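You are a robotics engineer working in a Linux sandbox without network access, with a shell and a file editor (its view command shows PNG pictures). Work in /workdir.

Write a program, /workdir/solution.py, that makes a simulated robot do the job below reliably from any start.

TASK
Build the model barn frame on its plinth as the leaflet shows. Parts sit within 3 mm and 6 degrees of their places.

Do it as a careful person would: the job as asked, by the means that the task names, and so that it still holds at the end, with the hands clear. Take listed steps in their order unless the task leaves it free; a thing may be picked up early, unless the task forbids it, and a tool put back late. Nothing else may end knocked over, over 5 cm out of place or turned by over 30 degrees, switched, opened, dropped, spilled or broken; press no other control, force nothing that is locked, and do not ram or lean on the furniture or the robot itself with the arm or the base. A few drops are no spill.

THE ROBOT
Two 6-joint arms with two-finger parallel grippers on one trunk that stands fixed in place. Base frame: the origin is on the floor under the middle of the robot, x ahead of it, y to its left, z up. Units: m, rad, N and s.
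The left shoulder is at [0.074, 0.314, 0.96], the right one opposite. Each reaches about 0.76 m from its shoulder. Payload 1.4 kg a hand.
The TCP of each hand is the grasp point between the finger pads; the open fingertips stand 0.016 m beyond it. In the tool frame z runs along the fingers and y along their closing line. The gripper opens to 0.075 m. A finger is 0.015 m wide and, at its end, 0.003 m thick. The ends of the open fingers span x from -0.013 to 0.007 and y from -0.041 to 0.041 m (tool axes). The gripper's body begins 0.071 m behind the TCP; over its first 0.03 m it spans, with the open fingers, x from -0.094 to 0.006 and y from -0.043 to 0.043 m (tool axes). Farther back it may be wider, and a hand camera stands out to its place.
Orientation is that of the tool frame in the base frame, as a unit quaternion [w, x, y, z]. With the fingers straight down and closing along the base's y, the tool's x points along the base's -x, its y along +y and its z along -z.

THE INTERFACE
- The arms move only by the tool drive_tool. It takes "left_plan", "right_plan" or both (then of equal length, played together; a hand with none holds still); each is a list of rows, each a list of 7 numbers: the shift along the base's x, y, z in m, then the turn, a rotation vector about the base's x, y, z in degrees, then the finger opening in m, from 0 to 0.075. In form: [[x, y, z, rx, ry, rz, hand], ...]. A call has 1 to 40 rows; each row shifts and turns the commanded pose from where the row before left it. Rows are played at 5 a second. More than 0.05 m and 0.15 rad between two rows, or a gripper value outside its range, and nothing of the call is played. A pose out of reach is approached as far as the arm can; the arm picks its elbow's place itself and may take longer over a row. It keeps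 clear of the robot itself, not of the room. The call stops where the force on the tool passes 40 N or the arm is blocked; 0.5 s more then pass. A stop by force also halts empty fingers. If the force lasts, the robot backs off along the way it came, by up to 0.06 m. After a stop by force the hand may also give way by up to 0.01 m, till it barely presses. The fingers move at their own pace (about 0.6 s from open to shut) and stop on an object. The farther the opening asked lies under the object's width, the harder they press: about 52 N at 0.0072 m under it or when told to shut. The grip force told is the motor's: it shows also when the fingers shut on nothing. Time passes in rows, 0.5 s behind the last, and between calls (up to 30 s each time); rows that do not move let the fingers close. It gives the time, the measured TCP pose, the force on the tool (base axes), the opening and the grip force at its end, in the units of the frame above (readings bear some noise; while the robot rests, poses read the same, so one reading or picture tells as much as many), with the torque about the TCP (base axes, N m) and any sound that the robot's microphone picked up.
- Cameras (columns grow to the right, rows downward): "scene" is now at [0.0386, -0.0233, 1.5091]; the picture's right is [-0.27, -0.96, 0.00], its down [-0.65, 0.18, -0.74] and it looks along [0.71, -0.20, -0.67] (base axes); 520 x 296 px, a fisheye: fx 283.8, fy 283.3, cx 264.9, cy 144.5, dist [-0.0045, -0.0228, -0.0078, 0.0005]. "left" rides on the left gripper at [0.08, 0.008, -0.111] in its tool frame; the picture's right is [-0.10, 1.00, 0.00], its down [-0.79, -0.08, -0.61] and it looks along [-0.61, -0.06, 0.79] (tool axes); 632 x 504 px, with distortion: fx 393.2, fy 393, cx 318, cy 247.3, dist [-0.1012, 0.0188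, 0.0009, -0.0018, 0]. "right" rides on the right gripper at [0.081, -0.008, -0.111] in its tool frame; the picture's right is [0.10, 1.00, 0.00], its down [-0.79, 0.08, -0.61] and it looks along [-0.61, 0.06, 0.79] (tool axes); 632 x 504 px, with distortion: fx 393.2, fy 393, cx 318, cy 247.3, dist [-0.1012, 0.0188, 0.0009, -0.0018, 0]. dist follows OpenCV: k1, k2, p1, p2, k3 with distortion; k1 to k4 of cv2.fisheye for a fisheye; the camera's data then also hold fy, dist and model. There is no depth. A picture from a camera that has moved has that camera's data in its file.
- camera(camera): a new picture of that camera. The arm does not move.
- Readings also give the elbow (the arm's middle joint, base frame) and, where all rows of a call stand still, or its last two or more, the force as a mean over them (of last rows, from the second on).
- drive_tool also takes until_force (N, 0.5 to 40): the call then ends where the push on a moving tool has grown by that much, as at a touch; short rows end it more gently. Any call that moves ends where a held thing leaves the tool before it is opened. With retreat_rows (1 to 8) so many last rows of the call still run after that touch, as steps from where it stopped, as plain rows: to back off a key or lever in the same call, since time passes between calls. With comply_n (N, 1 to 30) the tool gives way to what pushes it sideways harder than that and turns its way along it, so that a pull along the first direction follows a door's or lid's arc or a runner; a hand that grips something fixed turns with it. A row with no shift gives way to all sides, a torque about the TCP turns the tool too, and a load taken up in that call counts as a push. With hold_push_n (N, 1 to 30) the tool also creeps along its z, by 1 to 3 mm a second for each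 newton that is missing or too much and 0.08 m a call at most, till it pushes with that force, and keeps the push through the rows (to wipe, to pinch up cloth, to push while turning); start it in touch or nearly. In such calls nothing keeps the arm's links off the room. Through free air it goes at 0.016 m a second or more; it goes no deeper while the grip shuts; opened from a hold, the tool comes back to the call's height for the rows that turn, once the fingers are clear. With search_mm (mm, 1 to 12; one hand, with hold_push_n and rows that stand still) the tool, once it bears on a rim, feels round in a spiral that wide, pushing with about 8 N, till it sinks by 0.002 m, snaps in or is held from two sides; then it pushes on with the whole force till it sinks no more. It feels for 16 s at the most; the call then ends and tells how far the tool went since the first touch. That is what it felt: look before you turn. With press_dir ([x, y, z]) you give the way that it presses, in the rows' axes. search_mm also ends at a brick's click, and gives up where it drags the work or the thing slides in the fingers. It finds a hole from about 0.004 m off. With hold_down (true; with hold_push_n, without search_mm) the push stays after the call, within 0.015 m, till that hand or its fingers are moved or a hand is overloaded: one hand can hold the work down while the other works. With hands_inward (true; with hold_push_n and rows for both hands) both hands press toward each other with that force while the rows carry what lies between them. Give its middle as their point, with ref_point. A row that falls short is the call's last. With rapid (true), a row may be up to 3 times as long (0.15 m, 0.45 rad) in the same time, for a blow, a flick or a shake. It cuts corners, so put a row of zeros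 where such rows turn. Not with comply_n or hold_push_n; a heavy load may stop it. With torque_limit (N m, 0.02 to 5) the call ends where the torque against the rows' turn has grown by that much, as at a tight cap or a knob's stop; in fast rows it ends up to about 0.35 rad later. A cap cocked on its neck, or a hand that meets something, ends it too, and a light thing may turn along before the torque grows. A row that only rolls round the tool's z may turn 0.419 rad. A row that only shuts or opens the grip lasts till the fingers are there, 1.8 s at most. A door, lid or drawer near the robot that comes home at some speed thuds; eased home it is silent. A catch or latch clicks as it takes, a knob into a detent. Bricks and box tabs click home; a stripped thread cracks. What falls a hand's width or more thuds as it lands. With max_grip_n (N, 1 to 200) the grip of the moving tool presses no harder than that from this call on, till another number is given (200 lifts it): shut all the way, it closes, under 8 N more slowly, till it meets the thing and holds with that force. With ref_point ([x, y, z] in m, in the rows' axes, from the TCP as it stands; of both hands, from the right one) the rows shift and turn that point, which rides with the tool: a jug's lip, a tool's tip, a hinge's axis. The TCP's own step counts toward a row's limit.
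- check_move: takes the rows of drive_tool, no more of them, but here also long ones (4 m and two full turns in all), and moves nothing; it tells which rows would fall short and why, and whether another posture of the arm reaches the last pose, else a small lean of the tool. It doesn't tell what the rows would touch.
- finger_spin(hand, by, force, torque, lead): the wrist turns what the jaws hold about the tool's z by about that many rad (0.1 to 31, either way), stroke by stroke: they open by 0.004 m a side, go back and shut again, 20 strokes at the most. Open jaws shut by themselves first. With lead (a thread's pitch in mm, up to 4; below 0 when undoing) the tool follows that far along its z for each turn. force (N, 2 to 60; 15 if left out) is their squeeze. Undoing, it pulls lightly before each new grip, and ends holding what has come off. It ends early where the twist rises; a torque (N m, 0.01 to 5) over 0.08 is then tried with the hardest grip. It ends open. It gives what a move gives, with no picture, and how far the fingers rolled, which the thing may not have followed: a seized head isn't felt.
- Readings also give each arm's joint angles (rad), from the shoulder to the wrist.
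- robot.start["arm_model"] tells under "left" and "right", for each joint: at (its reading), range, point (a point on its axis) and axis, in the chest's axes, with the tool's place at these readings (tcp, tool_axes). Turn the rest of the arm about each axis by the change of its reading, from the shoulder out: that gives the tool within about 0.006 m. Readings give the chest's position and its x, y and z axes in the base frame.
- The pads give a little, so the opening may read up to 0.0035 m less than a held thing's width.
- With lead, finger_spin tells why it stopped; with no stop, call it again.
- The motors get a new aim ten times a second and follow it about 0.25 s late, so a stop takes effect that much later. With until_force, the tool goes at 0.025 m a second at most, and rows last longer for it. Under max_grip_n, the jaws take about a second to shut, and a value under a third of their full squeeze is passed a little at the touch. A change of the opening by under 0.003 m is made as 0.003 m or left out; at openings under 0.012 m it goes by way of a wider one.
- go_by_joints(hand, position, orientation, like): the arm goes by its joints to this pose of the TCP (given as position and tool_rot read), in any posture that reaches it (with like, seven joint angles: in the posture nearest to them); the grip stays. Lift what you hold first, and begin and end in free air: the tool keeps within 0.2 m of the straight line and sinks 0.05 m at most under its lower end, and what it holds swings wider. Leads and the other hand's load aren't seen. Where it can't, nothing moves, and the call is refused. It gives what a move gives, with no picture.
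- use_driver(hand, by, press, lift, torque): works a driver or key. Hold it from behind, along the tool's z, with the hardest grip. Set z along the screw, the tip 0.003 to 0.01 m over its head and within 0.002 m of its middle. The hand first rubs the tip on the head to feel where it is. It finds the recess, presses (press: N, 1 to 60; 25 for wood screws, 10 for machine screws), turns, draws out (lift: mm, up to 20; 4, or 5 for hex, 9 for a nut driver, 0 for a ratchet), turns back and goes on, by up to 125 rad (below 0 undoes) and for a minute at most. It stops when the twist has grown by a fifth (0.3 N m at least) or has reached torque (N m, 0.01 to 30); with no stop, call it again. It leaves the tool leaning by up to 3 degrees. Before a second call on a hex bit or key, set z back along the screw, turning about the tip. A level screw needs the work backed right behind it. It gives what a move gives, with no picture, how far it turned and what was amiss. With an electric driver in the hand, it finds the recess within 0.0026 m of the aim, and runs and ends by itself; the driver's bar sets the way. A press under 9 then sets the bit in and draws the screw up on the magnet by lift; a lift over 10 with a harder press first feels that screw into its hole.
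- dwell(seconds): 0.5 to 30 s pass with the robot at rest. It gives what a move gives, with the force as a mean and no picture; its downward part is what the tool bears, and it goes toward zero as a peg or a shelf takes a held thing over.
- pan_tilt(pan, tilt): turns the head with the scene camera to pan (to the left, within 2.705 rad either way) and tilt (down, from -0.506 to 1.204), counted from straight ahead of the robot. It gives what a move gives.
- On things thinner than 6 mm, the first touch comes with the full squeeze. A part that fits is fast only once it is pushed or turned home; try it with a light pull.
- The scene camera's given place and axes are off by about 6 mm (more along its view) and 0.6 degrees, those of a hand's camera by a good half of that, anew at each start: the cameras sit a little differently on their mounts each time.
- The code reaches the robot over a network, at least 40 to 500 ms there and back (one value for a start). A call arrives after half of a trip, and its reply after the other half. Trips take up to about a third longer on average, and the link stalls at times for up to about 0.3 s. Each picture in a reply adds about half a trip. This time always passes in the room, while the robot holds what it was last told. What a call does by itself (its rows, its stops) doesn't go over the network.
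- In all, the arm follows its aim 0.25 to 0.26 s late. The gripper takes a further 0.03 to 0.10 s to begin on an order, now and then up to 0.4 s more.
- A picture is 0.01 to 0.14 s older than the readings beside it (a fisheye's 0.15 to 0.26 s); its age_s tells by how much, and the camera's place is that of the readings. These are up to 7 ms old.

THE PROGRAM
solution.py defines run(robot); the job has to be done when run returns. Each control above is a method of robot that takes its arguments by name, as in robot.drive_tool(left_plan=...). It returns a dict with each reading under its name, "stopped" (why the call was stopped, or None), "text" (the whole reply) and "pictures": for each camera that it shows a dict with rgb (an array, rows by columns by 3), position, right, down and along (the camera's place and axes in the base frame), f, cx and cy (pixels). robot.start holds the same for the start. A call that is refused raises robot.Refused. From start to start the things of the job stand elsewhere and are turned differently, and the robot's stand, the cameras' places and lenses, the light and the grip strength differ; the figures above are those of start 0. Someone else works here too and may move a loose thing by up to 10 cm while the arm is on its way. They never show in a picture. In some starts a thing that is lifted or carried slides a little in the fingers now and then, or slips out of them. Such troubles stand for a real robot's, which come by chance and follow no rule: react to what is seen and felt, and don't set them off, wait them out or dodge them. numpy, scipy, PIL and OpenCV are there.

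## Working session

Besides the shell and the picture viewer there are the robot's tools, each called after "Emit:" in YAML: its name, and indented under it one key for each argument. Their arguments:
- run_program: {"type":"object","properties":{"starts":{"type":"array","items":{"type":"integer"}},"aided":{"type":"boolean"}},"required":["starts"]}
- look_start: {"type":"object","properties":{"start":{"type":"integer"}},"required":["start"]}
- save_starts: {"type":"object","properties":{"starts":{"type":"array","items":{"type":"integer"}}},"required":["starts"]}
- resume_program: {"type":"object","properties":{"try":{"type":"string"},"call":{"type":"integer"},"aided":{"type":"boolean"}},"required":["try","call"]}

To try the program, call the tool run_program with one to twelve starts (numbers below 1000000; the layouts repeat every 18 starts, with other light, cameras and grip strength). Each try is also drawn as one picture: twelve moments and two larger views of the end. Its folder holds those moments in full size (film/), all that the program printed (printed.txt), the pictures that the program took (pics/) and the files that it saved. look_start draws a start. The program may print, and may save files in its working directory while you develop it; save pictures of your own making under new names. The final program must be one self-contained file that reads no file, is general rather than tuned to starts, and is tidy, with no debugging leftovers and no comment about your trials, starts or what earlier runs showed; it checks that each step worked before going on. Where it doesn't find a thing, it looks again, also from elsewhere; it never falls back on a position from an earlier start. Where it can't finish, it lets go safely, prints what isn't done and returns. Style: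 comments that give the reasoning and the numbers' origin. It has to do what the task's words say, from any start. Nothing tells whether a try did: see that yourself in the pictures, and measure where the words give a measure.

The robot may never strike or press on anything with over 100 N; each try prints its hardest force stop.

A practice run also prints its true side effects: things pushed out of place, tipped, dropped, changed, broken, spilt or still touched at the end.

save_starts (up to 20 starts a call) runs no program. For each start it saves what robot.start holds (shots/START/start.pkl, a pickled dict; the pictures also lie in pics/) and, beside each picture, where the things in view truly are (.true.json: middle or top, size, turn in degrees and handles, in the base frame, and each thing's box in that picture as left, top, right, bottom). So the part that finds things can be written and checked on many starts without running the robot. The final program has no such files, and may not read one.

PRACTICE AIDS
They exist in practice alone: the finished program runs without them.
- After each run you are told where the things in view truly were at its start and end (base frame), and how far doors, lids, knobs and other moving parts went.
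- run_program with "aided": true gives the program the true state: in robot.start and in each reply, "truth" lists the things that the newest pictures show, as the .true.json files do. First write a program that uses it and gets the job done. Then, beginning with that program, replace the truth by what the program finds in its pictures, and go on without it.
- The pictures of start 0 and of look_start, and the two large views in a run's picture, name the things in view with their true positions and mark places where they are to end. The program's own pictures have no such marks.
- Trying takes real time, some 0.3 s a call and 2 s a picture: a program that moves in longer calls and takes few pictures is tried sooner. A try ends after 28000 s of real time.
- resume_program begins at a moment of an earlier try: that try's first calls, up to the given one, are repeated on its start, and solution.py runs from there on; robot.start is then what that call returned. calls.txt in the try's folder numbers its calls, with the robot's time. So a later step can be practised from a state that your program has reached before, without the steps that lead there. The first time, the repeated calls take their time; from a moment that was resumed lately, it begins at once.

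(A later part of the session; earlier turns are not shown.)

View /workdir/tmp/a.png

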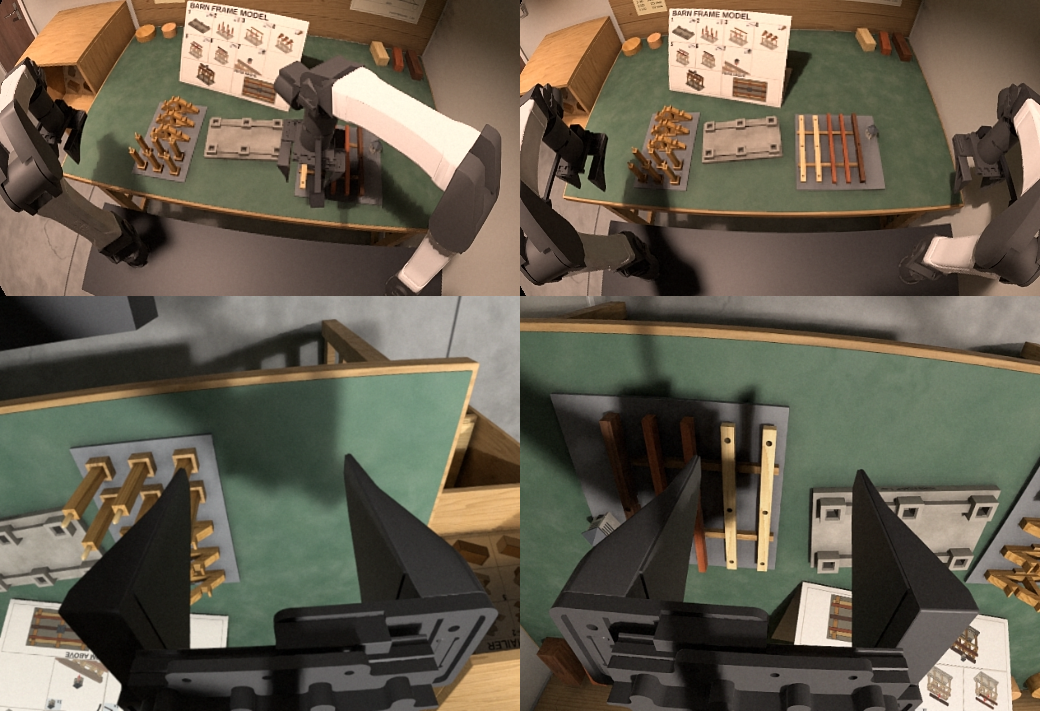

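```bash
cd /workdir; wc -l prog/*.py; cat prog/c_view.py
```

```text
   136 prog/a_base.py
   185 prog/b_shapes.py
   213 prog/c_view.py
   136 prog/d_world.py
   139 prog/d_xfind.py
   201 prog/e_arm.py
    90 prog/f_plan.py
   291 prog/g_scene.py
   436 prog/j_job.py
    88 prog/z_dev.py
  1915 total
# -------------------------------------------------------------------------------------------------- pictures

def camera_pose(picture):
    axes = np.c_[picture["right"], picture["down"], picture["along"]]
    return frame(Rotation.from_matrix(axes).as_matrix(), picture["position"])


# Each material's log(red / green), log(blue / green) and log(brightness), as measured in full light with the
# camera's cast taken off.
COLOURS = {MAT: (-0.23, -0.13, 4.7), STONE: (0.04, -0.05, 5.15), BOARD: (-0.02, 0.05, 4.95), OAK: (0.27, -0.50, 4.95),
           PINE: (0.15, -0.33, 5.45), RED: (0.53, -0.38, 4.75), BROWN: (0.35, -0.29, 4.45), WHITE: (0.02, -0.04, 5.5),
           SLATE: (-0.05, 0.08, 4.65)}


class View:
    """One picture, with its lens and the body that stands for its camera."""

    def __init__(self, picture, camera):
        self.camera, self.rgb, self.told_pose = camera, picture["rgb"], camera_pose(picture)
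        self.size = np.array(self.rgb.shape[1::-1])
        self.focal, self.centre = np.array([picture["f"], picture["fy"]]), np.array([picture["cx"], picture["cy"]])
        self.dist, self.fisheye = np.array(picture["dist"], float), picture["model"] == "fisheye"
        self.image = cv2.GaussianBlur(self.rgb.astype(np.float32), (0, 0), 0.7)
        self.edge_maps = {}
        # A shadow across a purlin must not pass for its end. By this measure purlins are 0.3 red or more, oak is 0.
        self.inside_red = cv2.erode(np.float32(np.log(self.image + 3) @ [1, -1.5, 0.5] > 0.2), np.ones((5, 5)))

    def pixels(self, points, pose=None):
        """Where points of the base frame appear."""
        pose = self.camera.pose() if pose is None else pose
        local = (points - pose[:3, 3]) @ pose[:3, :3]
        x, k = local[..., :2] / np.maximum(local[..., 2:], 1e-3), self.dist
        r2 = (x * x).sum(-1, keepdims=True)
        if self.fisheye:
            r = np.sqrt(r2) + 1e-9
            t = np.arctan(r)
            x = x / r * t * np.polyval([k[3], k[2], k[1], k[0], 1], t * t)
        else:
            a, b, r2 = x[..., :1], x[..., 1:], np.minimum(r2, 2.5)
            x = x * np.polyval([k[4], k[1], k[0], 1], r2) + np.concatenate(
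                [2 * k[2] * a * b + k[3] * (r2 + 2 * a * a), k[2] * (r2 + 2 * b * b) + 2 * k[3] * a * b], -1)
        return x * self.focal + self.centre

    def rays(self, uv):
        """The unit rays through pixels, in the base frame."""
        lens = np.array([[self.focal[0], 0, self.centre[0]], [0, self.focal[1], self.centre[1]], [0, 0, 1]])
        flat = (cv2.fisheye if self.fisheye else cv2).undistortPoints(np.float64(uv).reshape(-1, 1, 2), lens, self.dist)
        return unit(np.c_[flat[:, 0], np.ones(len(flat))]) @ self.camera.pose()[:3, :3].T

    def holds(self, uv, border=4):
        return ((uv > border) & (uv < self.size - 1 - border)).all(-1)

    def flow(self, points):
        """Pixels per small motion of the points about the base frame's origin: shape (points, 2, 6)."""
        pose = self.camera.pose()
        uv = self.pixels(points, pose)
        g = np.stack([(self.pixels(points + 1e-5 * axis, pose) - uv) / 1e-5 for axis in np.eye(3)], -1)
        return np.concatenate([g, np.cross(points[:, None], g)], -1)

    def sample(self, image, uv):
        if not uv.size:
            return np.zeros(uv.shape[:-1] + image.shape[2:])
        uv = uv.astype(np.float32)
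        return cv2.remap(image, uv[..., 0], uv[..., 1], cv2.INTER_LINEAR, borderMode=cv2.BORDER_REPLICATE)

    def likeness(self, image):
        """For each material, the log-likelihood of the image's colours."""
        log = np.log(image + 3 + 60 * (np.maximum(image - 200, 0) / 55) ** 3)       # the cameras flatten highlights
        colour = np.dstack([log[..., ::2] - log[..., 1:2], log.mean(2)])
        mat = (colour[..., 0] < -0.12) & (colour[..., 1] < -0.03) & (colour[..., 2] > 4)
        if mat.mean() > 0.03:
            self.camera.cast = np.median(colour[mat], 0) - COLOURS[MAT]
        # Dark and clipped pixels are less sure, shadows are yellower, and gloss and grain vary the saturation by 15 %.
        noise = 0.03 ** 2 + np.exp(-2 * colour[..., 2]) + 0.08 ** 2 * (image.max(2) > 250)
        fading = np.where(image[..., 1] > 235, 0.5, 0.25 if self.fisheye else 0.15)
        chroma, light = np.split(colour - self.camera.cast, [2], 2)
        chroma, light = chroma - np.clip((4.2 - light) / 0.8, 0, 1.5) * [0.05, -0.11], light[..., 0]
        likeness = np.zeros((PAPER + 1, *light.shape), np.float32)
        for material, (red, blue, lit) in COLOURS.items():
            along, across = ((chroma - (red, blue)) @ unit(np.array(axis)) for axis in ((red, blue), (blue, -red)))
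            wide = noise + fading ** 2 * (red ** 2 + blue ** 2)
            lit_or_shaded = np.exp(-0.5 * ((light - lit) / 0.17) ** 2) + 0.2 * (light < lit)
            likeness[material] = np.log1p(lit_or_shaded * np.exp(-0.5 * (along ** 2 / wide + across ** 2 / noise))
                                          / np.sqrt(wide * noise))
        return likeness

    def edge_map(self, reach):
        """For each of 8 directions, how near an edge of that direction is, fading out over about reach pixels."""
        if not self.edge_maps:
            # Gradients of the logarithm are the same in the arms' shadows as in full light.
            gx, gy = (cv2.Sobel(np.log(self.image + 12), cv2.CV_32F, *order) / 4 for order in ((1, 0), (0, 1)))
            xx, yy, xy = (cv2.GaussianBlur(v.mean(2), (0, 0), 0.8) for v in (gx * gx, gy * gy, gx * gy))
            angle, power = 0.5 * np.arctan2(2 * xy, xx - yy), np.hypot(xx - yy, 2 * xy)
            grid, step = np.dstack(np.indices(power.shape)[::-1]), np.dstack([np.cos(angle), np.sin(angle)])
            crest = (power >= self.sample(power, grid + step)) & (power >= self.sample(power, grid - step))
            self.edge_maps[0] = [np.float32(crest * (1 - self.inside_red) * power / (power + 0.01)
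                                            * np.clip(2 * np.cos(2 * angle - k * np.pi / 4) - 1, 0, 1)) for k in range(8)]
        if reach not in self.edge_maps:
            discs = [cv2.getStructuringElement(cv2.MORPH_ELLIPSE, (2 * round(r * reach) + 1,) * 2) for r in (0.5, 1, 1.5)]
            self.edge_maps[reach] = np.array([cv2.GaussianBlur(sum(cv2.dilate(m, d) for d in discs) / 3, (0, 0), reach / 3)
                                              for m in self.edge_maps[0]])
        return self.edge_maps[reach]


def cast(scene, origin, rays):
    """Depth, index in the scene, material and normal of what unit rays hit. The scene lists (shape, pose)."""
    depth, owner = np.full(len(rays), 9.0), np.full(len(rays), -1)
    material, normal = np.full(len(rays), ANY), np.zeros((len(rays), 3))

    def toward(ball, directions):
        """The rays that pass through a ball, given relative to the eye."""
        clear = ball[:3] @ ball[:3] - ball[3] ** 2
        return np.nonzero(directions @ ball[:3] > (np.sqrt(clear) if clear > 0 else -9))[0]

    for index, (shape, T) in enumerate(scene):
        near = toward(np.r_[carry(T, shape.middle) - origin, shape.radius + 2 * MM], rays)
        local, eye = rays[near] @ T[:3, :3], (origin - T[:3, 3]) @ T[:3, :3]
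        for planes, ball, stuff in zip(shape.planes, shape.balls, shape.materials) if len(near) else ():
            k = toward(ball - np.r_[eye, 0], local)
            if len(k):
                slope = planes[:, :3] @ local[k].T + 1e-12
                t = -(planes[:, :3] @ eye + planes[:, 3])[:, None] / slope
                entries = np.where(slope < 0, t, -9)
                enter, k = entries.max(0), near[k]
                hit = (enter < np.where(slope < 0, 9, t).min(0)) & (enter > 0) & (enter < depth[k])
                k = k[hit]
                depth[k], owner[k], material[k] = enter[hit], index, stuff
                normal[k] = planes[entries[:, hit].argmax(0), :3] @ T[:3, :3].T
    return depth, owner, material, normal


class Edges:
    """The points on the edges of some bodies that a view should show, and what lies on either side of each."""

    def __init__(self, view, bodies, scenery=()):
        self.view, self.bodies = view, bodies
        scene = [(body.shape, body.pose()) for body in [*bodies, *scenery]]
        eye, own = view.camera.pose(), scene[:len(bodies)]
        owner = np.concatenate([np.full(len(shape.points), k) for k, (shape, _) in enumerate(own)])
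        local, ends = np.vstack([shape.points for shape, _ in own]), np.concatenate([shape.ends for shape, _ in own])
        points = np.vstack([carry(T, shape.points) for shape, T in own])
        tangents = np.vstack([shape.tangents @ T[:3, :3].T for shape, T in own])
        uv, rays = view.pixels(points, eye), unit(points - eye[:3, 3])
        keep = view.holds(uv) & (rays @ eye[:3, 2] > 0.5) & (np.abs((rays * tangents).sum(1)) < 0.99)
        owner, local, ends, points, tangents, uv, rays = (a[keep] for a in (owner, local, ends, points, tangents, uv, rays))

        # Two rays, half a pixel to either side, tell whether the edge is in sight and whether it makes a contrast.
        across, half, reach = unit(np.cross(rays, tangents)), 0.5 / view.focal[0], norm(points - eye[:3, 3], axis=1)
        hits = cast(scene, eye[:3, 3], np.vstack([rays + half * across, rays - half * across]))
        depth, seen, material, normal = (a.reshape(2, len(rays), *a.shape[1:]) for a in hits)
        slack = 0.4 * MM + 4 * half * reach
        in_sight = (depth.min(0) > reach - slack) & ((np.abs(depth - reach) < slack) & (seen == owner)).any(0)
        crease = (normal[0] * normal[1]).sum(1) < 0.82
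        step = np.abs(depth[0] - depth[1]) > 3 * MM + 2 * slack
        contrast = (material[0] != material[1]) | ((crease | step) & (material[0] != FINGER))
        along = unit(view.pixels(points + 1e-4 * tangents, eye) - uv)
        n = np.c_[along[:, 1], -along[:, 0]]
        n *= np.sign(((view.pixels(points + 1e-4 * across, eye) - uv) * n).sum(1))[:, None]

        # Points closer than 2.5 pixels would only repeat one another.
        keep = np.nonzero(in_sight & contrast & (material != CASING).all(0))[0]
        bearing = np.round(np.arctan2(n[keep, 1], n[keep, 0]) * 8 / np.pi).astype(int) % 8
        first = np.unique(np.floor(uv[keep] / 2.5) @ [4, 4000] + bearing // 2, return_index=True)[1]
        keep, self.bearing = keep[first], bearing[first]
        self.owner, self.local, self.normal, self.ends = owner[keep], local[keep], n[keep], ends[keep]
        self.red_ends = self.ends & ((material[:, keep] == RED).sum(0) == 1)

    def points(self):
        poses = np.array([body.pose() for body in self.bodies])[self.owner]
        return np.einsum("nij,nj->ni", poses[:, :3, :3], self.local) + poses[:, :3, 3]

    def measure(self, spread):
        """How far along its normal each point's edge lies in the picture, and how credible that edge is."""
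        uv, n = self.view.pixels(self.points()), self.normal
        steps = np.arange(-5, 5.01, 0.5)
        line = uv[:, None] + steps[:, None] * n[:, None]
        profile = sum(self.view.sample(self.view.image, line + side * n[:, None, ::-1] * [1, -1])
                      for side in (-1.2, 0, 1.2)) / 3
        ahead, behind = profile[:, 4:], profile[:, :-4]
        slope = norm(ahead - behind, axis=2)
        before, at, after = slope[:, :-2], slope[:, 1:-1], slope[:, 2:]
        peak = (at > before) & (at >= after)
        t = steps[3:-3] + peak * 0.25 * (before - after) / np.minimum(before - 2 * at + after, -1e-6)
        power = (((ahead - behind) / ((ahead + behind) / 2 + 12)) ** 2).mean(2)[:, 1:-1]
        weight = peak * power / (power + 0.01) * np.exp(-0.5 * (t / spread) ** 2)
        weight[self.red_ends] *= 1 - self.view.sample(self.view.inside_red, line[self.red_ends, 3:-3])
        best = np.arange(len(t)), weight.argmax(1)
        return t[best], weight[best]

    def search(self, chosen, flow, covariance):
        """The small motion, drawn from the covariance, that lays the chosen points best onto the picture's edges."""
        view, uv, bearing = self.view, self.view.pixels(self.points()[chosen]), self.bearing[chosen]
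        values, vectors = np.linalg.eigh(covariance)
        root = vectors * np.sqrt(np.maximum(values, 0))
        lever = (flow @ root).reshape(-1, 6)

        def score(z, reach):
            u, v = np.round(uv + (z @ lever.T).reshape(len(z), -1, 2)).clip(0, view.size - 1).astype(int).T
            return view.edge_map(reach)[bearing[:, None], v, u].mean(0) - 0.002 * (z * z).sum(1)

        values, vectors = np.linalg.eigh(lever.T @ lever / len(uv))
        gain = np.sqrt(np.maximum(values, 1e-9))
        z = RNG.normal(size=(int(np.clip(4 * np.prod(1 + gain / 3), 200, 6000)), 6))
        z[0] = 0
        z = z[np.argsort(-score(z, 5))[:30]]
        for reach, pixels in ((5, 3), (5, 2), (2, 1.5), (2, 1), (2, 0.6), (2, 0.4)):
            trials = z[:, None] + (RNG.normal(size=(len(z), 24, 6)) * np.minimum(pixels / gain, 0.6)) @ vectors.T
            trials[:, 0] = z
            scores = score(trials.reshape(-1, 6), reach).reshape(len(z), -1)
            z = trials[np.arange(len(z)), scores.argmax(1)]
        return root @ z[scores.max(1).argmax()], scores.max()
```

```bash
cd /workdir; cat prog/d_xfind.py
```

```text
# ---------------------------------------------------------------------------------------------------- finding

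class Clues:
    """How much better each material would explain the pixels of a view than the known scene does. All is kept in the
    table's frame, which stays valid when the table is later found a little elsewhere."""

    def __init__(self, view, table, scene):
        self.view, self.step = view, 1 if view.fisheye else 2
        size, eye = view.size // self.step, view.camera.pose()
        rays = view.rays((np.dstack(np.indices(size[::-1])[::-1]) + 0.5) * self.step - 0.5)
        depth, _, material, _ = cast([(body.shape, body.pose()) for body in scene], eye[:3, 3], rays)
        image = cv2.resize(view.image, size, interpolation=cv2.INTER_AREA)
        likeness = view.likeness(image).reshape(PAPER + 1, -1)
        # The table's rim, the leaflet's drawings, the hands and overexposed pine would only mislead.
        bleached = (material == PINE) & (image[..., 1].ravel() > 235)
        known = np.uint8(np.isin(material, list(COLOURS)) & ~bleached).reshape(size[::-1])
        known = cv2.erode(known, np.ones((7, 7))).ravel()
        # A material has to beat the expected one, and must not fall far behind the likeliest.
        rival = np.maximum(likeness[material, np.arange(len(rays))], likeness.max(0) - 3)
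        self.gain = np.clip((likeness - rival) / 3, -1, 1) * known
        self.eye, self.rays, self.depth = inv(table.pose()) @ eye, rays @ table.pose()[:3, :3], depth

    def worth(self, skin, poses):
        """The picture's area that confirms the skin at each of the poses, less the area that refutes it."""
        points = np.einsum("pij,nj->pni", poses[:, :3, :3], skin[:, :3], optimize=True) + poses[:, None, :3, 3]
        uv, toward = self.view.pixels(points, self.eye), self.eye[:3, 3] - points
        index = np.int32((uv.clip(0, self.view.size - 2) + 0.5) // self.step) @ [1, self.view.size[0] // self.step]
        reach = norm(toward, axis=2)
        facing = np.maximum(((toward @ poses[:, :3, :3]) * skin[:, 3:6]).sum(2), 0) / reach
        area = facing * (self.eye[2, 3] / reach) ** 2 * self.view.holds(uv, 0) * (reach < self.depth[index] + 2 * MM)
        # On average a quarter of a body's skin faces the eye, so a perfect match is worth about 1.
        return 4 * (area * self.gain[skin[:, 6].astype(int), index]).mean(1)


class Relief:
    """The heights of the known things over the table, in cells of 3 mm."""

    def __init__(self, table, things):
        self.heights = np.zeros((400, 700), np.float32)
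        for body in things:
            T = inv(table.pose()) @ body.pose()
            for corners in body.shape.corners:
                corners, cover = carry(T, corners), np.zeros_like(self.heights)
                cv2.fillConvexPoly(cover, cv2.convexHull(self.cells(corners)[:, ::-1].copy()), corners[:, 2].max())
                self.heights = np.maximum(self.heights, cover)
        # Shrunk by a cell, so that a part that only touches a neighbour does not seem to lie on it.
        self.heights = cv2.erode(self.heights, np.ones((3, 3)))

    def cells(self, points):
        return np.int32(np.clip(points[..., :2] / (3 * MM) + [0, 350], 0, [399, 699]))

    def gaps(self, points, poses):
        """How far the points could sink together from each of the poses."""
        points = np.einsum("pij,nj->pni", poses[:, :3, :3], points, optimize=True) + poses[:, None, :3, 3]
        return (points[..., 2] - self.heights[tuple(np.moveaxis(self.cells(points), -1, 0))]).min(1)


# The ways in which a thing comes to rest on something flat, twins aside. The lantern lies on its eaves and a leg.
RESTS = {"post": [(X, 0), (X, 90)], "truss": [(X, 0), (X, 90)], "plate": [(X, 0), (X, 0), (X, 90)],
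         "purlin": [(X, 0), (X, 0), (X, 90), (X, 180)], "ridge": [(X, 0), (X, 0), (X, 90), (X, 180)],
         "lantern": [(X, 0), (X, 86.5), (Y, 86.5)]}


def find(family, clues, relief, near, radius, upright=False, tilting=False):
    """Where a body, with what stands on it, explains the clues best: a few poses on the table, the best first.
    Poses are drawn so that they cover a telling pixel, and the better ones are improved by ever smaller changes."""
    body = family[0]
    skin = np.vstack([np.c_[carry(T, b.shape.skin[:, :3]), b.shape.skin[:, 3:6] @ T[:3, :3].T, b.shape.skin[:, 6:]]
                      for b in family for T in [inv(body.pose()) @ b.pose()]])
    skin = skin[RNG.choice(len(skin), 600, p=skin[:, 7] / skin[:, 7].sum())]
    rests = np.array([turn(axis, angle * DEG) for axis, angle in ([(X, 0)] if upright else RESTS[body.kind])])
    feet = body.shape.outline[RNG.permutation(len(body.shape.outline))[:120]]

    def score(poses, rest, points):
        poses[:, Z, 3] = np.maximum(poses[:, Z, 3], -(poses[:, Z, :3] @ feet.T).min(1))
        gaps = relief.gaps(feet, poses)
        if not tilting:
            poses[:, Z, 3] -= gaps
        # Floating, sinking and leaning count against a pose, but clear pictures can outweigh that.
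        lean = norm(poses[:, 2, :3] - rest[:, 2, :3], axis=1)
        odd = np.minimum(np.abs(gaps) / 0.008, 1) + np.minimum(lean / 0.2, 1)
        far = (norm(poses[:, :2, 3] - near[:2], axis=1) / radius) ** 2
        return np.mean([clue.worth(skin[:points], poses) for clue in clues], 0) - 0.04 * (tilting * odd + far)

    poses, rest = [], rests[RNG.integers(len(rests), size=6000)]
    for clue, own in zip(clues, np.array_split(rest, len(clues))):
        far = norm((clue.eye[:3, 3] + clue.depth[:, None] * clue.rays - near)[:, :2], axis=1) / radius
        odds = (np.maximum(clue.gain[skin[:40, 6].astype(int)], 0).mean(0) ** 2 + 1e-6) / (1 + far ** 4)
        pixel = RNG.choice(len(odds), len(own), p=odds / odds.sum())
        T = np.tile(np.eye(4), (len(own), 1, 1))
        T[:, :3, :3] = Rotation.from_euler("z", RNG.uniform(0, 2 * np.pi, len(own))).as_matrix() @ own[:, :3, :3]
        spot = np.einsum("pij,pj->pi", T[:, :3, :3], skin[RNG.integers(len(skin), size=len(own)), :3])
        rise = spot[:, 2] - (T[:, 2, :3] @ feet.T).min(1)
        reach = clue.depth[pixel] + rise / np.minimum(clue.rays[pixel, 2], -0.2)
        T[:, :3, 3] = clue.eye[:3, 3] + reach[:, None] * clue.rays[pixel] - spot
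        poses.append(T)
    poses = np.vstack(poses)
    scores = score(poses, rest, 80)
    size = body.shape.high - body.shape.low
    for keep, scale, points in ((200, 1, 80), (120, 0.7, 120), (80, 0.5, 160), (50, 0.3, 250), (30, 0.2, 400),
                                (24, 0.12, 600), (16, 0.08, 600), (12, 0.05, 600), (12, 0.03, 600)):
        best = np.argsort(-scores)[:keep]
        poses, rest = np.repeat(poses[best], 16, 0), rest[best]
        steps = RNG.normal(size=(len(poses), 6)) * (RNG.random((len(poses), 6)) < 0.6) * scale
        steps[::16] = 0
        middle = poses[:, :3, :3] @ body.shape.middle + poses[:, :3, 3]
        middle += np.einsum("pij,pj->pi", poses[:, :3, :3], steps[:, :3] * (0.01 + 0.2 * size))
        poses[:, :3, :3] = Rotation.from_rotvec(steps[:, 3:] * [tilting, tilting, 1] * 0.35).as_matrix() @ poses[:, :3, :3]
        poses[:, :3, 3] = middle - poses[:, :3, :3] @ body.shape.middle
        scores = score(poses, np.repeat(rest, 16, 0), points).reshape(-1, 16)
        poses, scores = poses[scores.argmax(1) + 16 * np.arange(len(rest))], scores.max(1)
    return poses[np.argsort(-scores)[:6]]


def mat_corners(view, height):
    """The corners of the green mat that covers the table, in mm."""
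    likeness = view.likeness(view.image)
    mat = cv2.morphologyEx(np.uint8((likeness.argmax(0) == MAT) & (likeness[MAT] > 2)), cv2.MORPH_OPEN, np.ones((5, 5)))
    _, labels, stats, _ = cv2.connectedComponentsWithStats(mat)
    pixels = np.argwhere((mat > 0) & (stats[labels, cv2.CC_STAT_AREA] > 2000))
    if len(pixels) < 10000:
        raise Setback("the table is not in sight")
    rays, eye = view.rays(pixels[:, ::-1]), view.camera.pose()[:3, 3]
    return cv2.boxPoints(cv2.minAreaRect(np.float32((eye + rays * (height - eye[2]) / rays[:, 2:])[:, :2] / MM)))


def walls_shape(corners):
    """A wall and a cabinet stand at the table's ends. They are put 15 mm nearer for the error in the corners, but not
    nearer than the 490 mm that the parked arms prove to be free."""
    ends = np.split(corners[np.argsort(corners[:, Y])], 2)
    return Shape([([(x, side * (max(side * y - 15, 490) + out), z) for out in (0, 100) for z in (0, 700)
                    for x, y in end + [[-400], [400]] * unit(end[1] - end[0])], CASING)
                  for side, end in zip((-1, 1), ends)], spacing=0.1)


def table_shape(corners):
    return Shape([([(x, y, z) for x, y in corners for z in (-20, 0)], MAT)], spacing=0.02)
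```

```bash
cd /workdir; cat prog/g_scene.py; cat w1.py; ls shots runs | head -120
```

```text
# -------------------------------------------------------------------------------------------------- the scene

TABLE_HEIGHT = 0.74
# Where a thing is modelled rightly, 60 to 90 % of its edge points are found in a picture, and under half only in the
# deepest shadow. Fewer than 60 points tell too little.
FAIR_SHARE, POOR_SHARE, ENOUGH_POINTS = 0.5, 0.35, 60


class Scene:
    """What is known of the things on the table, and the looking that keeps it true."""

    def __init__(self, robot):
        self.robot, self.world = robot, World()
        self.arms = [Arm(self.world, robot, name) for name in ("left", "right")]
        self.table = Body(self.world, "table", None, shift(z=TABLE_HEIGHT), spread(0, 0),
                          table_shape([(x, y) for x in (200, 2000) for y in (-800, 800)]))
        self.head = Body(self.world, "camera", None, np.eye(4), spread(0, 0))
        # Things are matched to the pictures, the scenery only hides them, and the bounds only have to be avoided.
        # Seated parts are held by pegs or sockets, and cannot shift a little.
        self.things, self.parts, self.seated, self.scenery = [], [], [], [self.table]
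        self.bounds = [Body(self.world, "stand", None, np.eye(4), spread(0, 0))]
        # The arm and tool pose being tried, and those that have led to setbacks.
        self.attempt, self.failures = None, []

    # ---- moving

    def obstacles(self, but=None):
        return [(body.shape, body.pose()) for body in self.scenery + self.things + self.bounds if body is not but]

    def inset(self, points):
        """How far points lie inside the table's rim."""
        sides = self.table.shape.planes[0][np.abs(self.table.shape.planes[0][:, 2]) < 0.5]
        return -(carry(inv(self.table.pose()), points) @ sides[:, :3].T + sides[:, 3]).max(-1)

    def drive(self, arm, posture):
        other = self.arms[arm.side > 0]
        obstacles = self.obstacles(arm.held) + other.solids(other.pose(), other.width, other.load())
        arm.move(route(arm, posture, obstacles, arm.load()), 0.1)

    def park(self, arm):
        if not arm.parked:
            self.drive(arm, PARKED[arm.side])
            arm.parked = True

    def travel(self, arm, T):
        """Only one arm at a time works over the table."""
        self.park(self.arms[arm.side > 0])
        arm.parked = False
        self.drive(arm, arm.joints(T))

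    def effort(self, arm, tools):
        """How awkward tool poses are, with the 35 mm above them that the approach needs. It is infinite out of reach,
        and where the hand leans so far that its camera would meet the table. What has failed before counts more."""
        q, margin = arm.solve(tools)
        margin = np.minimum(margin, arm.solve(shift(z=0.035) @ tools)[1] + 0.03)
        lean = np.arccos(np.clip(-tools[..., 2, 2], -1, 1))
        fine = (margin > 0.07) & (lean < 62 * DEG) & ((tools @ arm.camera.T)[..., 2, 3] > TABLE_HEIGHT + 0.04)
        # With the elbow bent by less than 0.6 rad, the tool's scatter grows from 2 mm to 6.
        stretch = (0.6 / np.maximum(q[..., 2] - ELBOW_BEND, 0.3)) ** 4
        effort = np.where(fine, 0.1 / np.maximum(margin, 0.07) + stretch + (lean / (35 * DEG)) ** 2, np.inf)
        for culprit, T in self.failures:
            if culprit is arm:
                effort = effort + 6 * (norm((tools - T) * [1, 1, 1, 15], axis=(-2, -1)) < 0.4)
        return effort

    # ---- seeing

    def in_view(self):
        """The things whose edges are matched, and those that only hide them."""
        hands = [body for arm in self.arms for body in (arm, *arm.fingers)]
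        return [body for body in self.things if not body.lost], self.scenery + hands

    def clues(self, view):
        return Clues(view, self.table, sum(self.in_view(), []))

    def overview(self):
        for arm in self.arms:
            self.park(arm)
        return View(self.robot.camera(camera="scene")["pictures"]["scene"], self.head)

    def look(self, arm):
        """Take a picture with a hand and fit the scene to it. What fits badly gets the chance to have moved."""
        view = View(self.robot.camera(camera=arm.name)["pictures"][arm.name], arm.camera)
        things, others = self.in_view()
        bodies, others = things + arm.fingers, [body for body in others if body not in arm.fingers]
        before = self.world.save()
        fits = self.world.observe(view, bodies, others)
        plain = self.world.save()
        poor = [body for body in things
                if fits[body].count >= ENOUGH_POINTS and fits[body].share < FAIR_SHARE and body not in self.seated]
        movers = [body for body in poor if not any(body.parent.within(other) for other in poor)]
        while movers:
            self.world.restore(before)
            for body in movers:
                self.unsettle(body, fits[body])
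            refits = self.world.observe(view, bodies, others)
            moved = [body for body in movers if refits[body].share > max(FAIR_SHARE, fits[body].share + 0.12)]
            if moved == movers:
                fits = refits
                break
            self.world.restore(plain)
            movers = moved
        for body in things:
            body.fit = fits[body]
            if fits[body].count >= ENOUGH_POINTS:
                body.misses = body.misses + 1 if fits[body].share < POOR_SHARE else body.misses * (fits[body].share < 0.45)
                if body.kind == "lantern" and not body.misses:
                    self.check_saddle(body, view)
        return view

    def watch(self, arm, *bodies):
        """Look, and insist that the bodies are where they are thought to be."""
        for _ in range(2):
            self.look(arm)
            missed = [body.kind for body in bodies if body.misses]
            if not missed:
                return
        raise Setback(f"the {missed[0]} is not where it was")

    def unsettle(self, body, fit):
        """A held part slides down the fingers' faces and turns between them, a beam whose sides still fit can only
        have slid lengthwise, and a board moves only along the table."""
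        if body.parent in self.arms:
            up = body.parent.pose()[Z, :3]
            body.loosen(spread((0.7, 0.3, 3), (1.5, 7, 1.5)) * min(1 + body.misses, 3), PINCH @ turn(Y, np.arctan2(up[X], up[Z])))
        elif fit.sides >= FAIR_SHARE:
            body.loosen(spread((12, 0.3, 0.3), 0.1), body.T)
        else:
            body.loosen(spread((5, 5, 3), (3, 3, 4)) if body in self.parts else spread((10, 10, 0), (0, 0, 4)))

    def check_saddle(self, lantern, view):
        """A quarter turn changes nothing of the lantern but the way its saddle runs, so every picture votes on that."""
        others = [body for body in sum(self.in_view(), []) if body is not lantern]
        for sign in (1, -1):
            lantern.votes += sign * (Edges(view, [lantern], others).measure(0.8)[1] - 0.4).sum()
            lantern.T = lantern.T @ turn(Z, sign * np.pi / 2)
        if lantern.votes < 0:
            lantern.T, lantern.votes = lantern.T @ turn(Z, np.pi / 2), -lantern.votes

    def inspect(self, point, seen, arms=None):
        """Look at a point from 0.27 m, from the easiest direction that is not yet among those seen."""
        options = []
        for arm, swing, pitch in itertools.product(arms or self.arms, range(-120, 121, 20), range(-10, 51, 10)):
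            # The fingers hide the picture's middle, so the point is put 22 degrees off their line.
            T = shift(*point) @ turn(Z, swing * DEG) @ turn(Y, -pitch * DEG) @ FINGERS_DOWN
            T = T @ shift(*-(arm.camera.T[:3, 3] + 0.27 * np.array([-np.sin(22 * DEG), 0, np.cos(22 * DEG)])))
            alike = sum(np.exp(-(norm(carry(T, arm.camera.T[:3, 3]) - eye) / 0.12) ** 2) for eye in seen)
            options.append((self.effort(arm, T) + 5 * alike + 0.5 * arm.parked + 3 * bool(arm.held), arm, T))
        for cost, arm, T in sorted(options, key=lambda option: option[0]):
            if cost < np.inf and clearance(arm.solids(T, WIDE_OPEN, arm.load()), self.obstacles(arm.held), 0.03) >= 0.03:
                arm.opening, self.attempt = 0 if arm.held else WIDE_OPEN, (arm, T)
                self.travel(arm, T)
                seen.append(arm.camera.pose()[:3, 3])
                return self.look(arm)
        raise Setback("no hand can look there")

    # ---- finding

    def family(self, body):
        return [body] + [other for other in self.things if other is not body and other.within(body)]

    def guess(self, body, clues, near, radius, upright=False):
        """Put the body where the clues point. Returns the best few poses on the table."""
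        below = [other for other in self.things + self.scenery[1:]
                 if body in self.parts and not other.lost and not other.within(body)]
        poses = find(self.family(body), clues, Relief(self.table, below), carry(inv(self.table.pose()), near), radius,
                     upright or body not in self.parts, len(clues) > 1 and body in self.parts)
        body.attach(self.table, poses[0], spread((3, 3, 0), (0, 0, 1.5)))
        return poses

    def survey(self, tilt):
        """Find everything in the head's picture, the large things first, and then let the hands make sure of it."""
        self.robot.pan_tilt(pan=0.0, tilt=tilt)
        view = self.overview()
        self.things, self.parts, self.scenery = [], [], [self.table]
        self.head.attach(None, view.told_pose, spread(0, 0))
        self.table.attach(None, shift(z=TABLE_HEIGHT), spread(0, 0))
        corners = mat_corners(view, TABLE_HEIGHT)
        back, centre = corners[:, 0] > corners[:, 0].mean(), np.r_[corners.mean(0) * MM, TABLE_HEIGHT]
        depth = unit(corners[back].mean(0) - corners[~back].mean(0))
        self.bounds[1:] = [Body(self.world, "walls", self.table, np.eye(4), spread(0, 0), walls_shape(corners))]

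        def discover(kind, near, radius, load=()):
            body = Body(self.world, kind, self.table, np.eye(4), spread(0, 0))
            self.parts += [body] * (kind in RESTS)
            clues = self.clues(view)
            self.things += [body] + [Body(self.world, name, body, T, spread((0.8, 0.8, 0.1), (0.1, 0.1, 0.6)))
                                     for name, T in load]
            self.guess(body, [clues], near, radius, upright=True)
            return body

        # Beyond 0.78 m no hand reaches the table, and the things that lie there would only mislead.
        self.table.shape = table_shape(corners + np.outer(back * (780 - corners[:, 0]), depth))
        # The leaflet faces the robot from behind the work, and its outline is the plainest in the picture.
        leaflet = Body(self.world, "leaflet", self.table, np.eye(4), spread(0, 0))
        self.adopt(leaflet, view, [shift(x, centre[Y]) for x in np.arange(0.45, 0.85, 0.03)], (8, 16))
        if not self.adopt(leaflet, view, [leaflet.T], (1, 4)):
            raise Setback("the leaflet cannot be found")
        self.scenery.append(leaflet)
        self.bounds.append(Body(self.world, "leaflet", leaflet, np.eye(4), spread(0, 0), leaflet_shape(margin=10)))
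        # The tray is square: only its plates tell which way round it lies.
        self.tray = discover("tray", centre, 1, [("plate", shift(0, y * MM, 17 * MM)) for y in (67, 111)])
        self.things = [self.tray]
        self.plinth = discover("plinth", centre, 1)
        # The posts have play in their sockets, so all that they carry shifts together.
        self.roof = Body(self.world, "roof", self.plinth, np.eye(4), spread((0.4, 0.4, 0), (0, 0, 0.1)))
        self.rack = discover("rack", centre, 1, [("post", shift(x * MM, y * MM, 8 * MM)) for x, y in HOLDERS]
                             + [("truss", shift(x * MM, 0, 8 * MM) @ turn(Z, np.pi / 2)) for x in RAILS])
        self.parts = self.family(self.rack)[1:]
        beams = [discover(kind, self.tray.middle(), 0.12) for kind in ("purlin", "purlin", "ridge", "plate", "plate")]
        self.world.observe(view, *self.in_view())

        # The head's own error (6 mm and 0.6 degrees) shifts the whole table, and distorts it a little. The beams look
        # too much alike to be matched one by one, so they and their tray form a group that is shifted as a whole.
        self.head.loosen(spread(7, 0.6))
        self.table.loosen(spread((12, 12, 2), (0, 0, 1)), shift(*centre))
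        group = Body(self.world, "group", self.table, self.tray.T, spread(0, 0))
        self.tray.attach(group, np.eye(4), spread(0, 0))
        for body in (group, self.tray, self.plinth, self.rack):
            body.loosen(spread((4, 4, 0), (0, 0, 1)))
        for beam in beams:
            beam.attach(group, inv(group.T) @ beam.T, spread((3, 3, 2), 1.5))
            beam.misses = 2
        # The grey lantern on the grey tray is too faint for the head, so it is left to be searched for.
        lantern = Body(self.world, "lantern", group, shift(y=-0.09), spread(0, 0))
        lantern.lost = True
        self.things.append(lantern)
        self.parts.append(lantern)
        for arm in self.arms:
            board = min((self.rack, self.tray), key=lambda body: norm(body.middle() - shoulder(arm.side)))
            self.inspect(board.middle(), [], [arm])
        self.inspect(self.plinth.middle(), [])

    def verify(self, body):
        """Look right at a thing that pictures have missed, and search for it if it is not there."""
        seen, body.misses = [], 0
        for _ in range(0 if body.lost else 2):
            self.inspect(body.middle(), seen)
            if not body.misses:
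                return
        self.search(body)

    def search(self, body):
        """Look with the head and a hand, guess from all pictures so far, look at the guess from a new side, and so
        on, until the edges in two pictures in a row agree with the guess."""
        near, seen, family = body.middle(), [], self.family(body)
        for member in family:
            member.lost = True
        view = self.overview()
        self.world.observe(view, *self.in_view())
        clues = [self.clues(view)]
        if body not in self.parts:
            self.guess(body, clues, near, 0.1)
        for attempt in range(7):
            view = self.inspect(body.middle(), seen)
            if not body.lost and not body.misses:
                return
            for member in family:
                member.lost = True
            clues.append(self.clues(view))
            if self.adopt(body, view, self.guess(body, clues, near, 0.1 + 0.04 * attempt)):
                for member in family:
                    member.lost, member.misses = False, 1
        for member in family:
            member.lost = True
        # The job needs no better place of a board than the last guess; what lay on it is searched for by itself.
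        if body in (self.tray, self.rack):
            self.things.remove(body)
            self.scenery.append(body)
            body.lost = False
        raise Setback(f"the {body.kind} cannot be found")

    def adopt(self, body, view, poses, scales=(1,)):
        """Keep that one of the poses which, once fitted, matches the view's edges best. Tells whether it is any good."""
        family = self.family(body)
        others = [other for other in sum(self.in_view(), []) if other not in family]
        sigma = spread(2.5, np.clip(0.2 / body.shape.radius, 2, 6)) * ([1] * 6 if body in self.parts else [1, 1, 0, 0, 0, 1])
        before, trials = self.world.save(), []
        for T, scale in itertools.product(poses, scales):
            body.attach(body.parent, T, np.minimum(sigma * scale, 0.25), shift(*carry(T, body.shape.middle)))
            fit = self.world.observe(view, family, others)[body]
            trials.append((fit.count * (fit.share - POOR_SHARE), fit, self.world.save()))
            self.world.restore(before)
        _, fit, fitted = max(trials, key=lambda trial: trial[0])
        good = fit.count >= ENOUGH_POINTS and fit.share > 0.45
        if good:
            self.world.restore(fitted)
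            body.votes = 0
        return good
exec(open('rp.py').read())
NM={'barn plinth':'plinth','wall plate':'plate','roof purlin':'purlin','ridge beam':'ridge','roof lantern':'lantern','roof truss':'truss','barn post':'post'}
ims=[]
for r in sorted(glob.glob('runs/01[34]_*'))[int(sys.argv[1])::2]:
    st,L=load(r); e=[e for n,_,e in L if n=='camera' and 'scene' in e['pictures']][0]; t0=time.time()
    rob=types.SimpleNamespace(start=st,pan_tilt=lambda **k:0,camera=lambda **k:dict(pictures=pic(e)))
    job=Job(rob); k=[i for i,l in enumerate(L) if l[0]=='pan_tilt'][0]
    for a in job.arms: a.read(L[k][2]); a.parked=True
    job.inspect=lambda *a:0
    with contextlib.redirect_stdout(io.StringIO()): job.survey(1.05)
    lf=job.scenery[1]; v=View(pic(e)['scene'],job.head); print(pose_text(lf.T),Edges(v,[lf]).measure(.8)[1].mean().round(2),job.tray.T[0,3].round(2),end=' ')
    out=''
    for b in job.things:
        d=[norm(b.middle()-t['centre'])*1e3 for t in e['truth'] if NM.get(t['name'])==b.kind]
        if d and b.kind not in('post','truss'): out+=' %s %d'%(b.kind[:4],min(d))
    print(r[5:],out,'up %.1f'%job.things[-1].T[2,2],'%.0fs'%(time.time()-t0),flush=True)
    v=View(pic(e)['scene'],job.head); ims.append(draw(v,Edges(v,job.things+job.scenery[1:],[job.table]),2,crop=(90,0,440,230)))
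sheet(ims,3,'tmp/a%s.png'%sys.argv[1])
runs:
002_start1
003_start1
004_start9
005_start9
006_start9
007_start9
008_start9
009_start9
010_start1
011_start1
012_start0
012_start17
012_start8
012_start9
013_start0
013_start1
013_start10
013_start14
013_start16
013_start17
013_start18
013_start19
013_start21
013_start3
013_start4
013_start9
014_start11
014_start12
014_start13
014_start15
014_start2
014_start5
014_start6
014_start7
014_start8
015_start0
015_start16
015_start2
015_start5
016_start0
016_start1
016_start5
016_start9
017_start11
017_start15
017_start17
017_start25
017_start33
017_start5
017_start6
017_start7
018_start0
019_start10
019_start12
019_start13
019_start23
019_start29
019_start3
019_start7
019_start8
020_start11
020_start13
020_start14
020_start16
020_start2
020_start3
020_start4
020_start9
021_start100
021_start101
021_start102
021_start103
021_start104
021_start105
021_start106
021_start107
021_start108
021_start109

shots:
0
1
10
11
12
13
14
15
16
17
2
3
4
5
6
7
8
9
```

Emit:
save_starts:
  starts: [104,200,201,202,203,204,205,206,207,208,209,210,211,212,213,214,215,216,217,218]

```text
shots/104: start.pkl, pics/000_scene.true.json, pics/000_right.true.json, pics/000_left.true.json
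shots/200: start.pkl, pics/000_scene.true.json, pics/000_right.true.json, pics/000_left.true.json
shots/201: start.pkl, pics/000_scene.true.json, pics/000_right.true.json, pics/000_left.true.json
shots/202: start.pkl, pics/000_scene.true.json, pics/000_right.true.json, pics/000_left.true.json
shots/203: start.pkl, pics/000_scene.true.json, pics/000_right.true.json, pics/000_left.true.json
shots/204: start.pkl, pics/000_scene.true.json, pics/000_right.true.json, pics/000_left.true.json
shots/205: start.pkl, pics/000_scene.true.json, pics/000_right.true.json, pics/000_left.true.json
shots/206: start.pkl, pics/000_scene.true.json, pics/000_right.true.json, pics/000_left.true.json
shots/207: start.pkl, pics/000_scene.true.json, pics/000_right.true.json, pics/000_left.true.json
shots/208: start.pkl, pics/000_scene.true.json, pics/000_right.true.json, pics/000_left.true.json
shots/209: start.pkl, pics/000_scene.true.json, pics/000_right.true.json, pics/000_left.true.json
shots/210: start.pkl, pics/000_scene.true.json, pics/000_right.true.json, pics/000_left.true.json
shots/211: start.pkl, pics/000_scene.true.json, pics/000_right.true.json, pics/000_left.true.json
shots/212: start.pkl, pics/000_scene.true.json, pics/000_right.true.json, pics/000_left.true.json
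shots/213: start.pkl, pics/000_scene.true.json, pics/000_right.true.json, pics/000_left.true.json
shots/214: start.pkl, pics/000_scene.true.json, pics/000_right.true.json, pics/000_left.true.json
shots/215: start.pkl, pics/000_scene.true.json, pics/000_right.true.json, pics/000_left.true.json
shots/216: start.pkl, pics/000_scene.true.json, pics/000_right.true.json, pics/000_left.true.json
shots/217: start.pkl, pics/000_scene.true.json, pics/000_right.true.json, pics/000_left.true.json
shots/218: start.pkl, pics/000_scene.true.json, pics/000_right.true.json, pics/000_left.true.json
```

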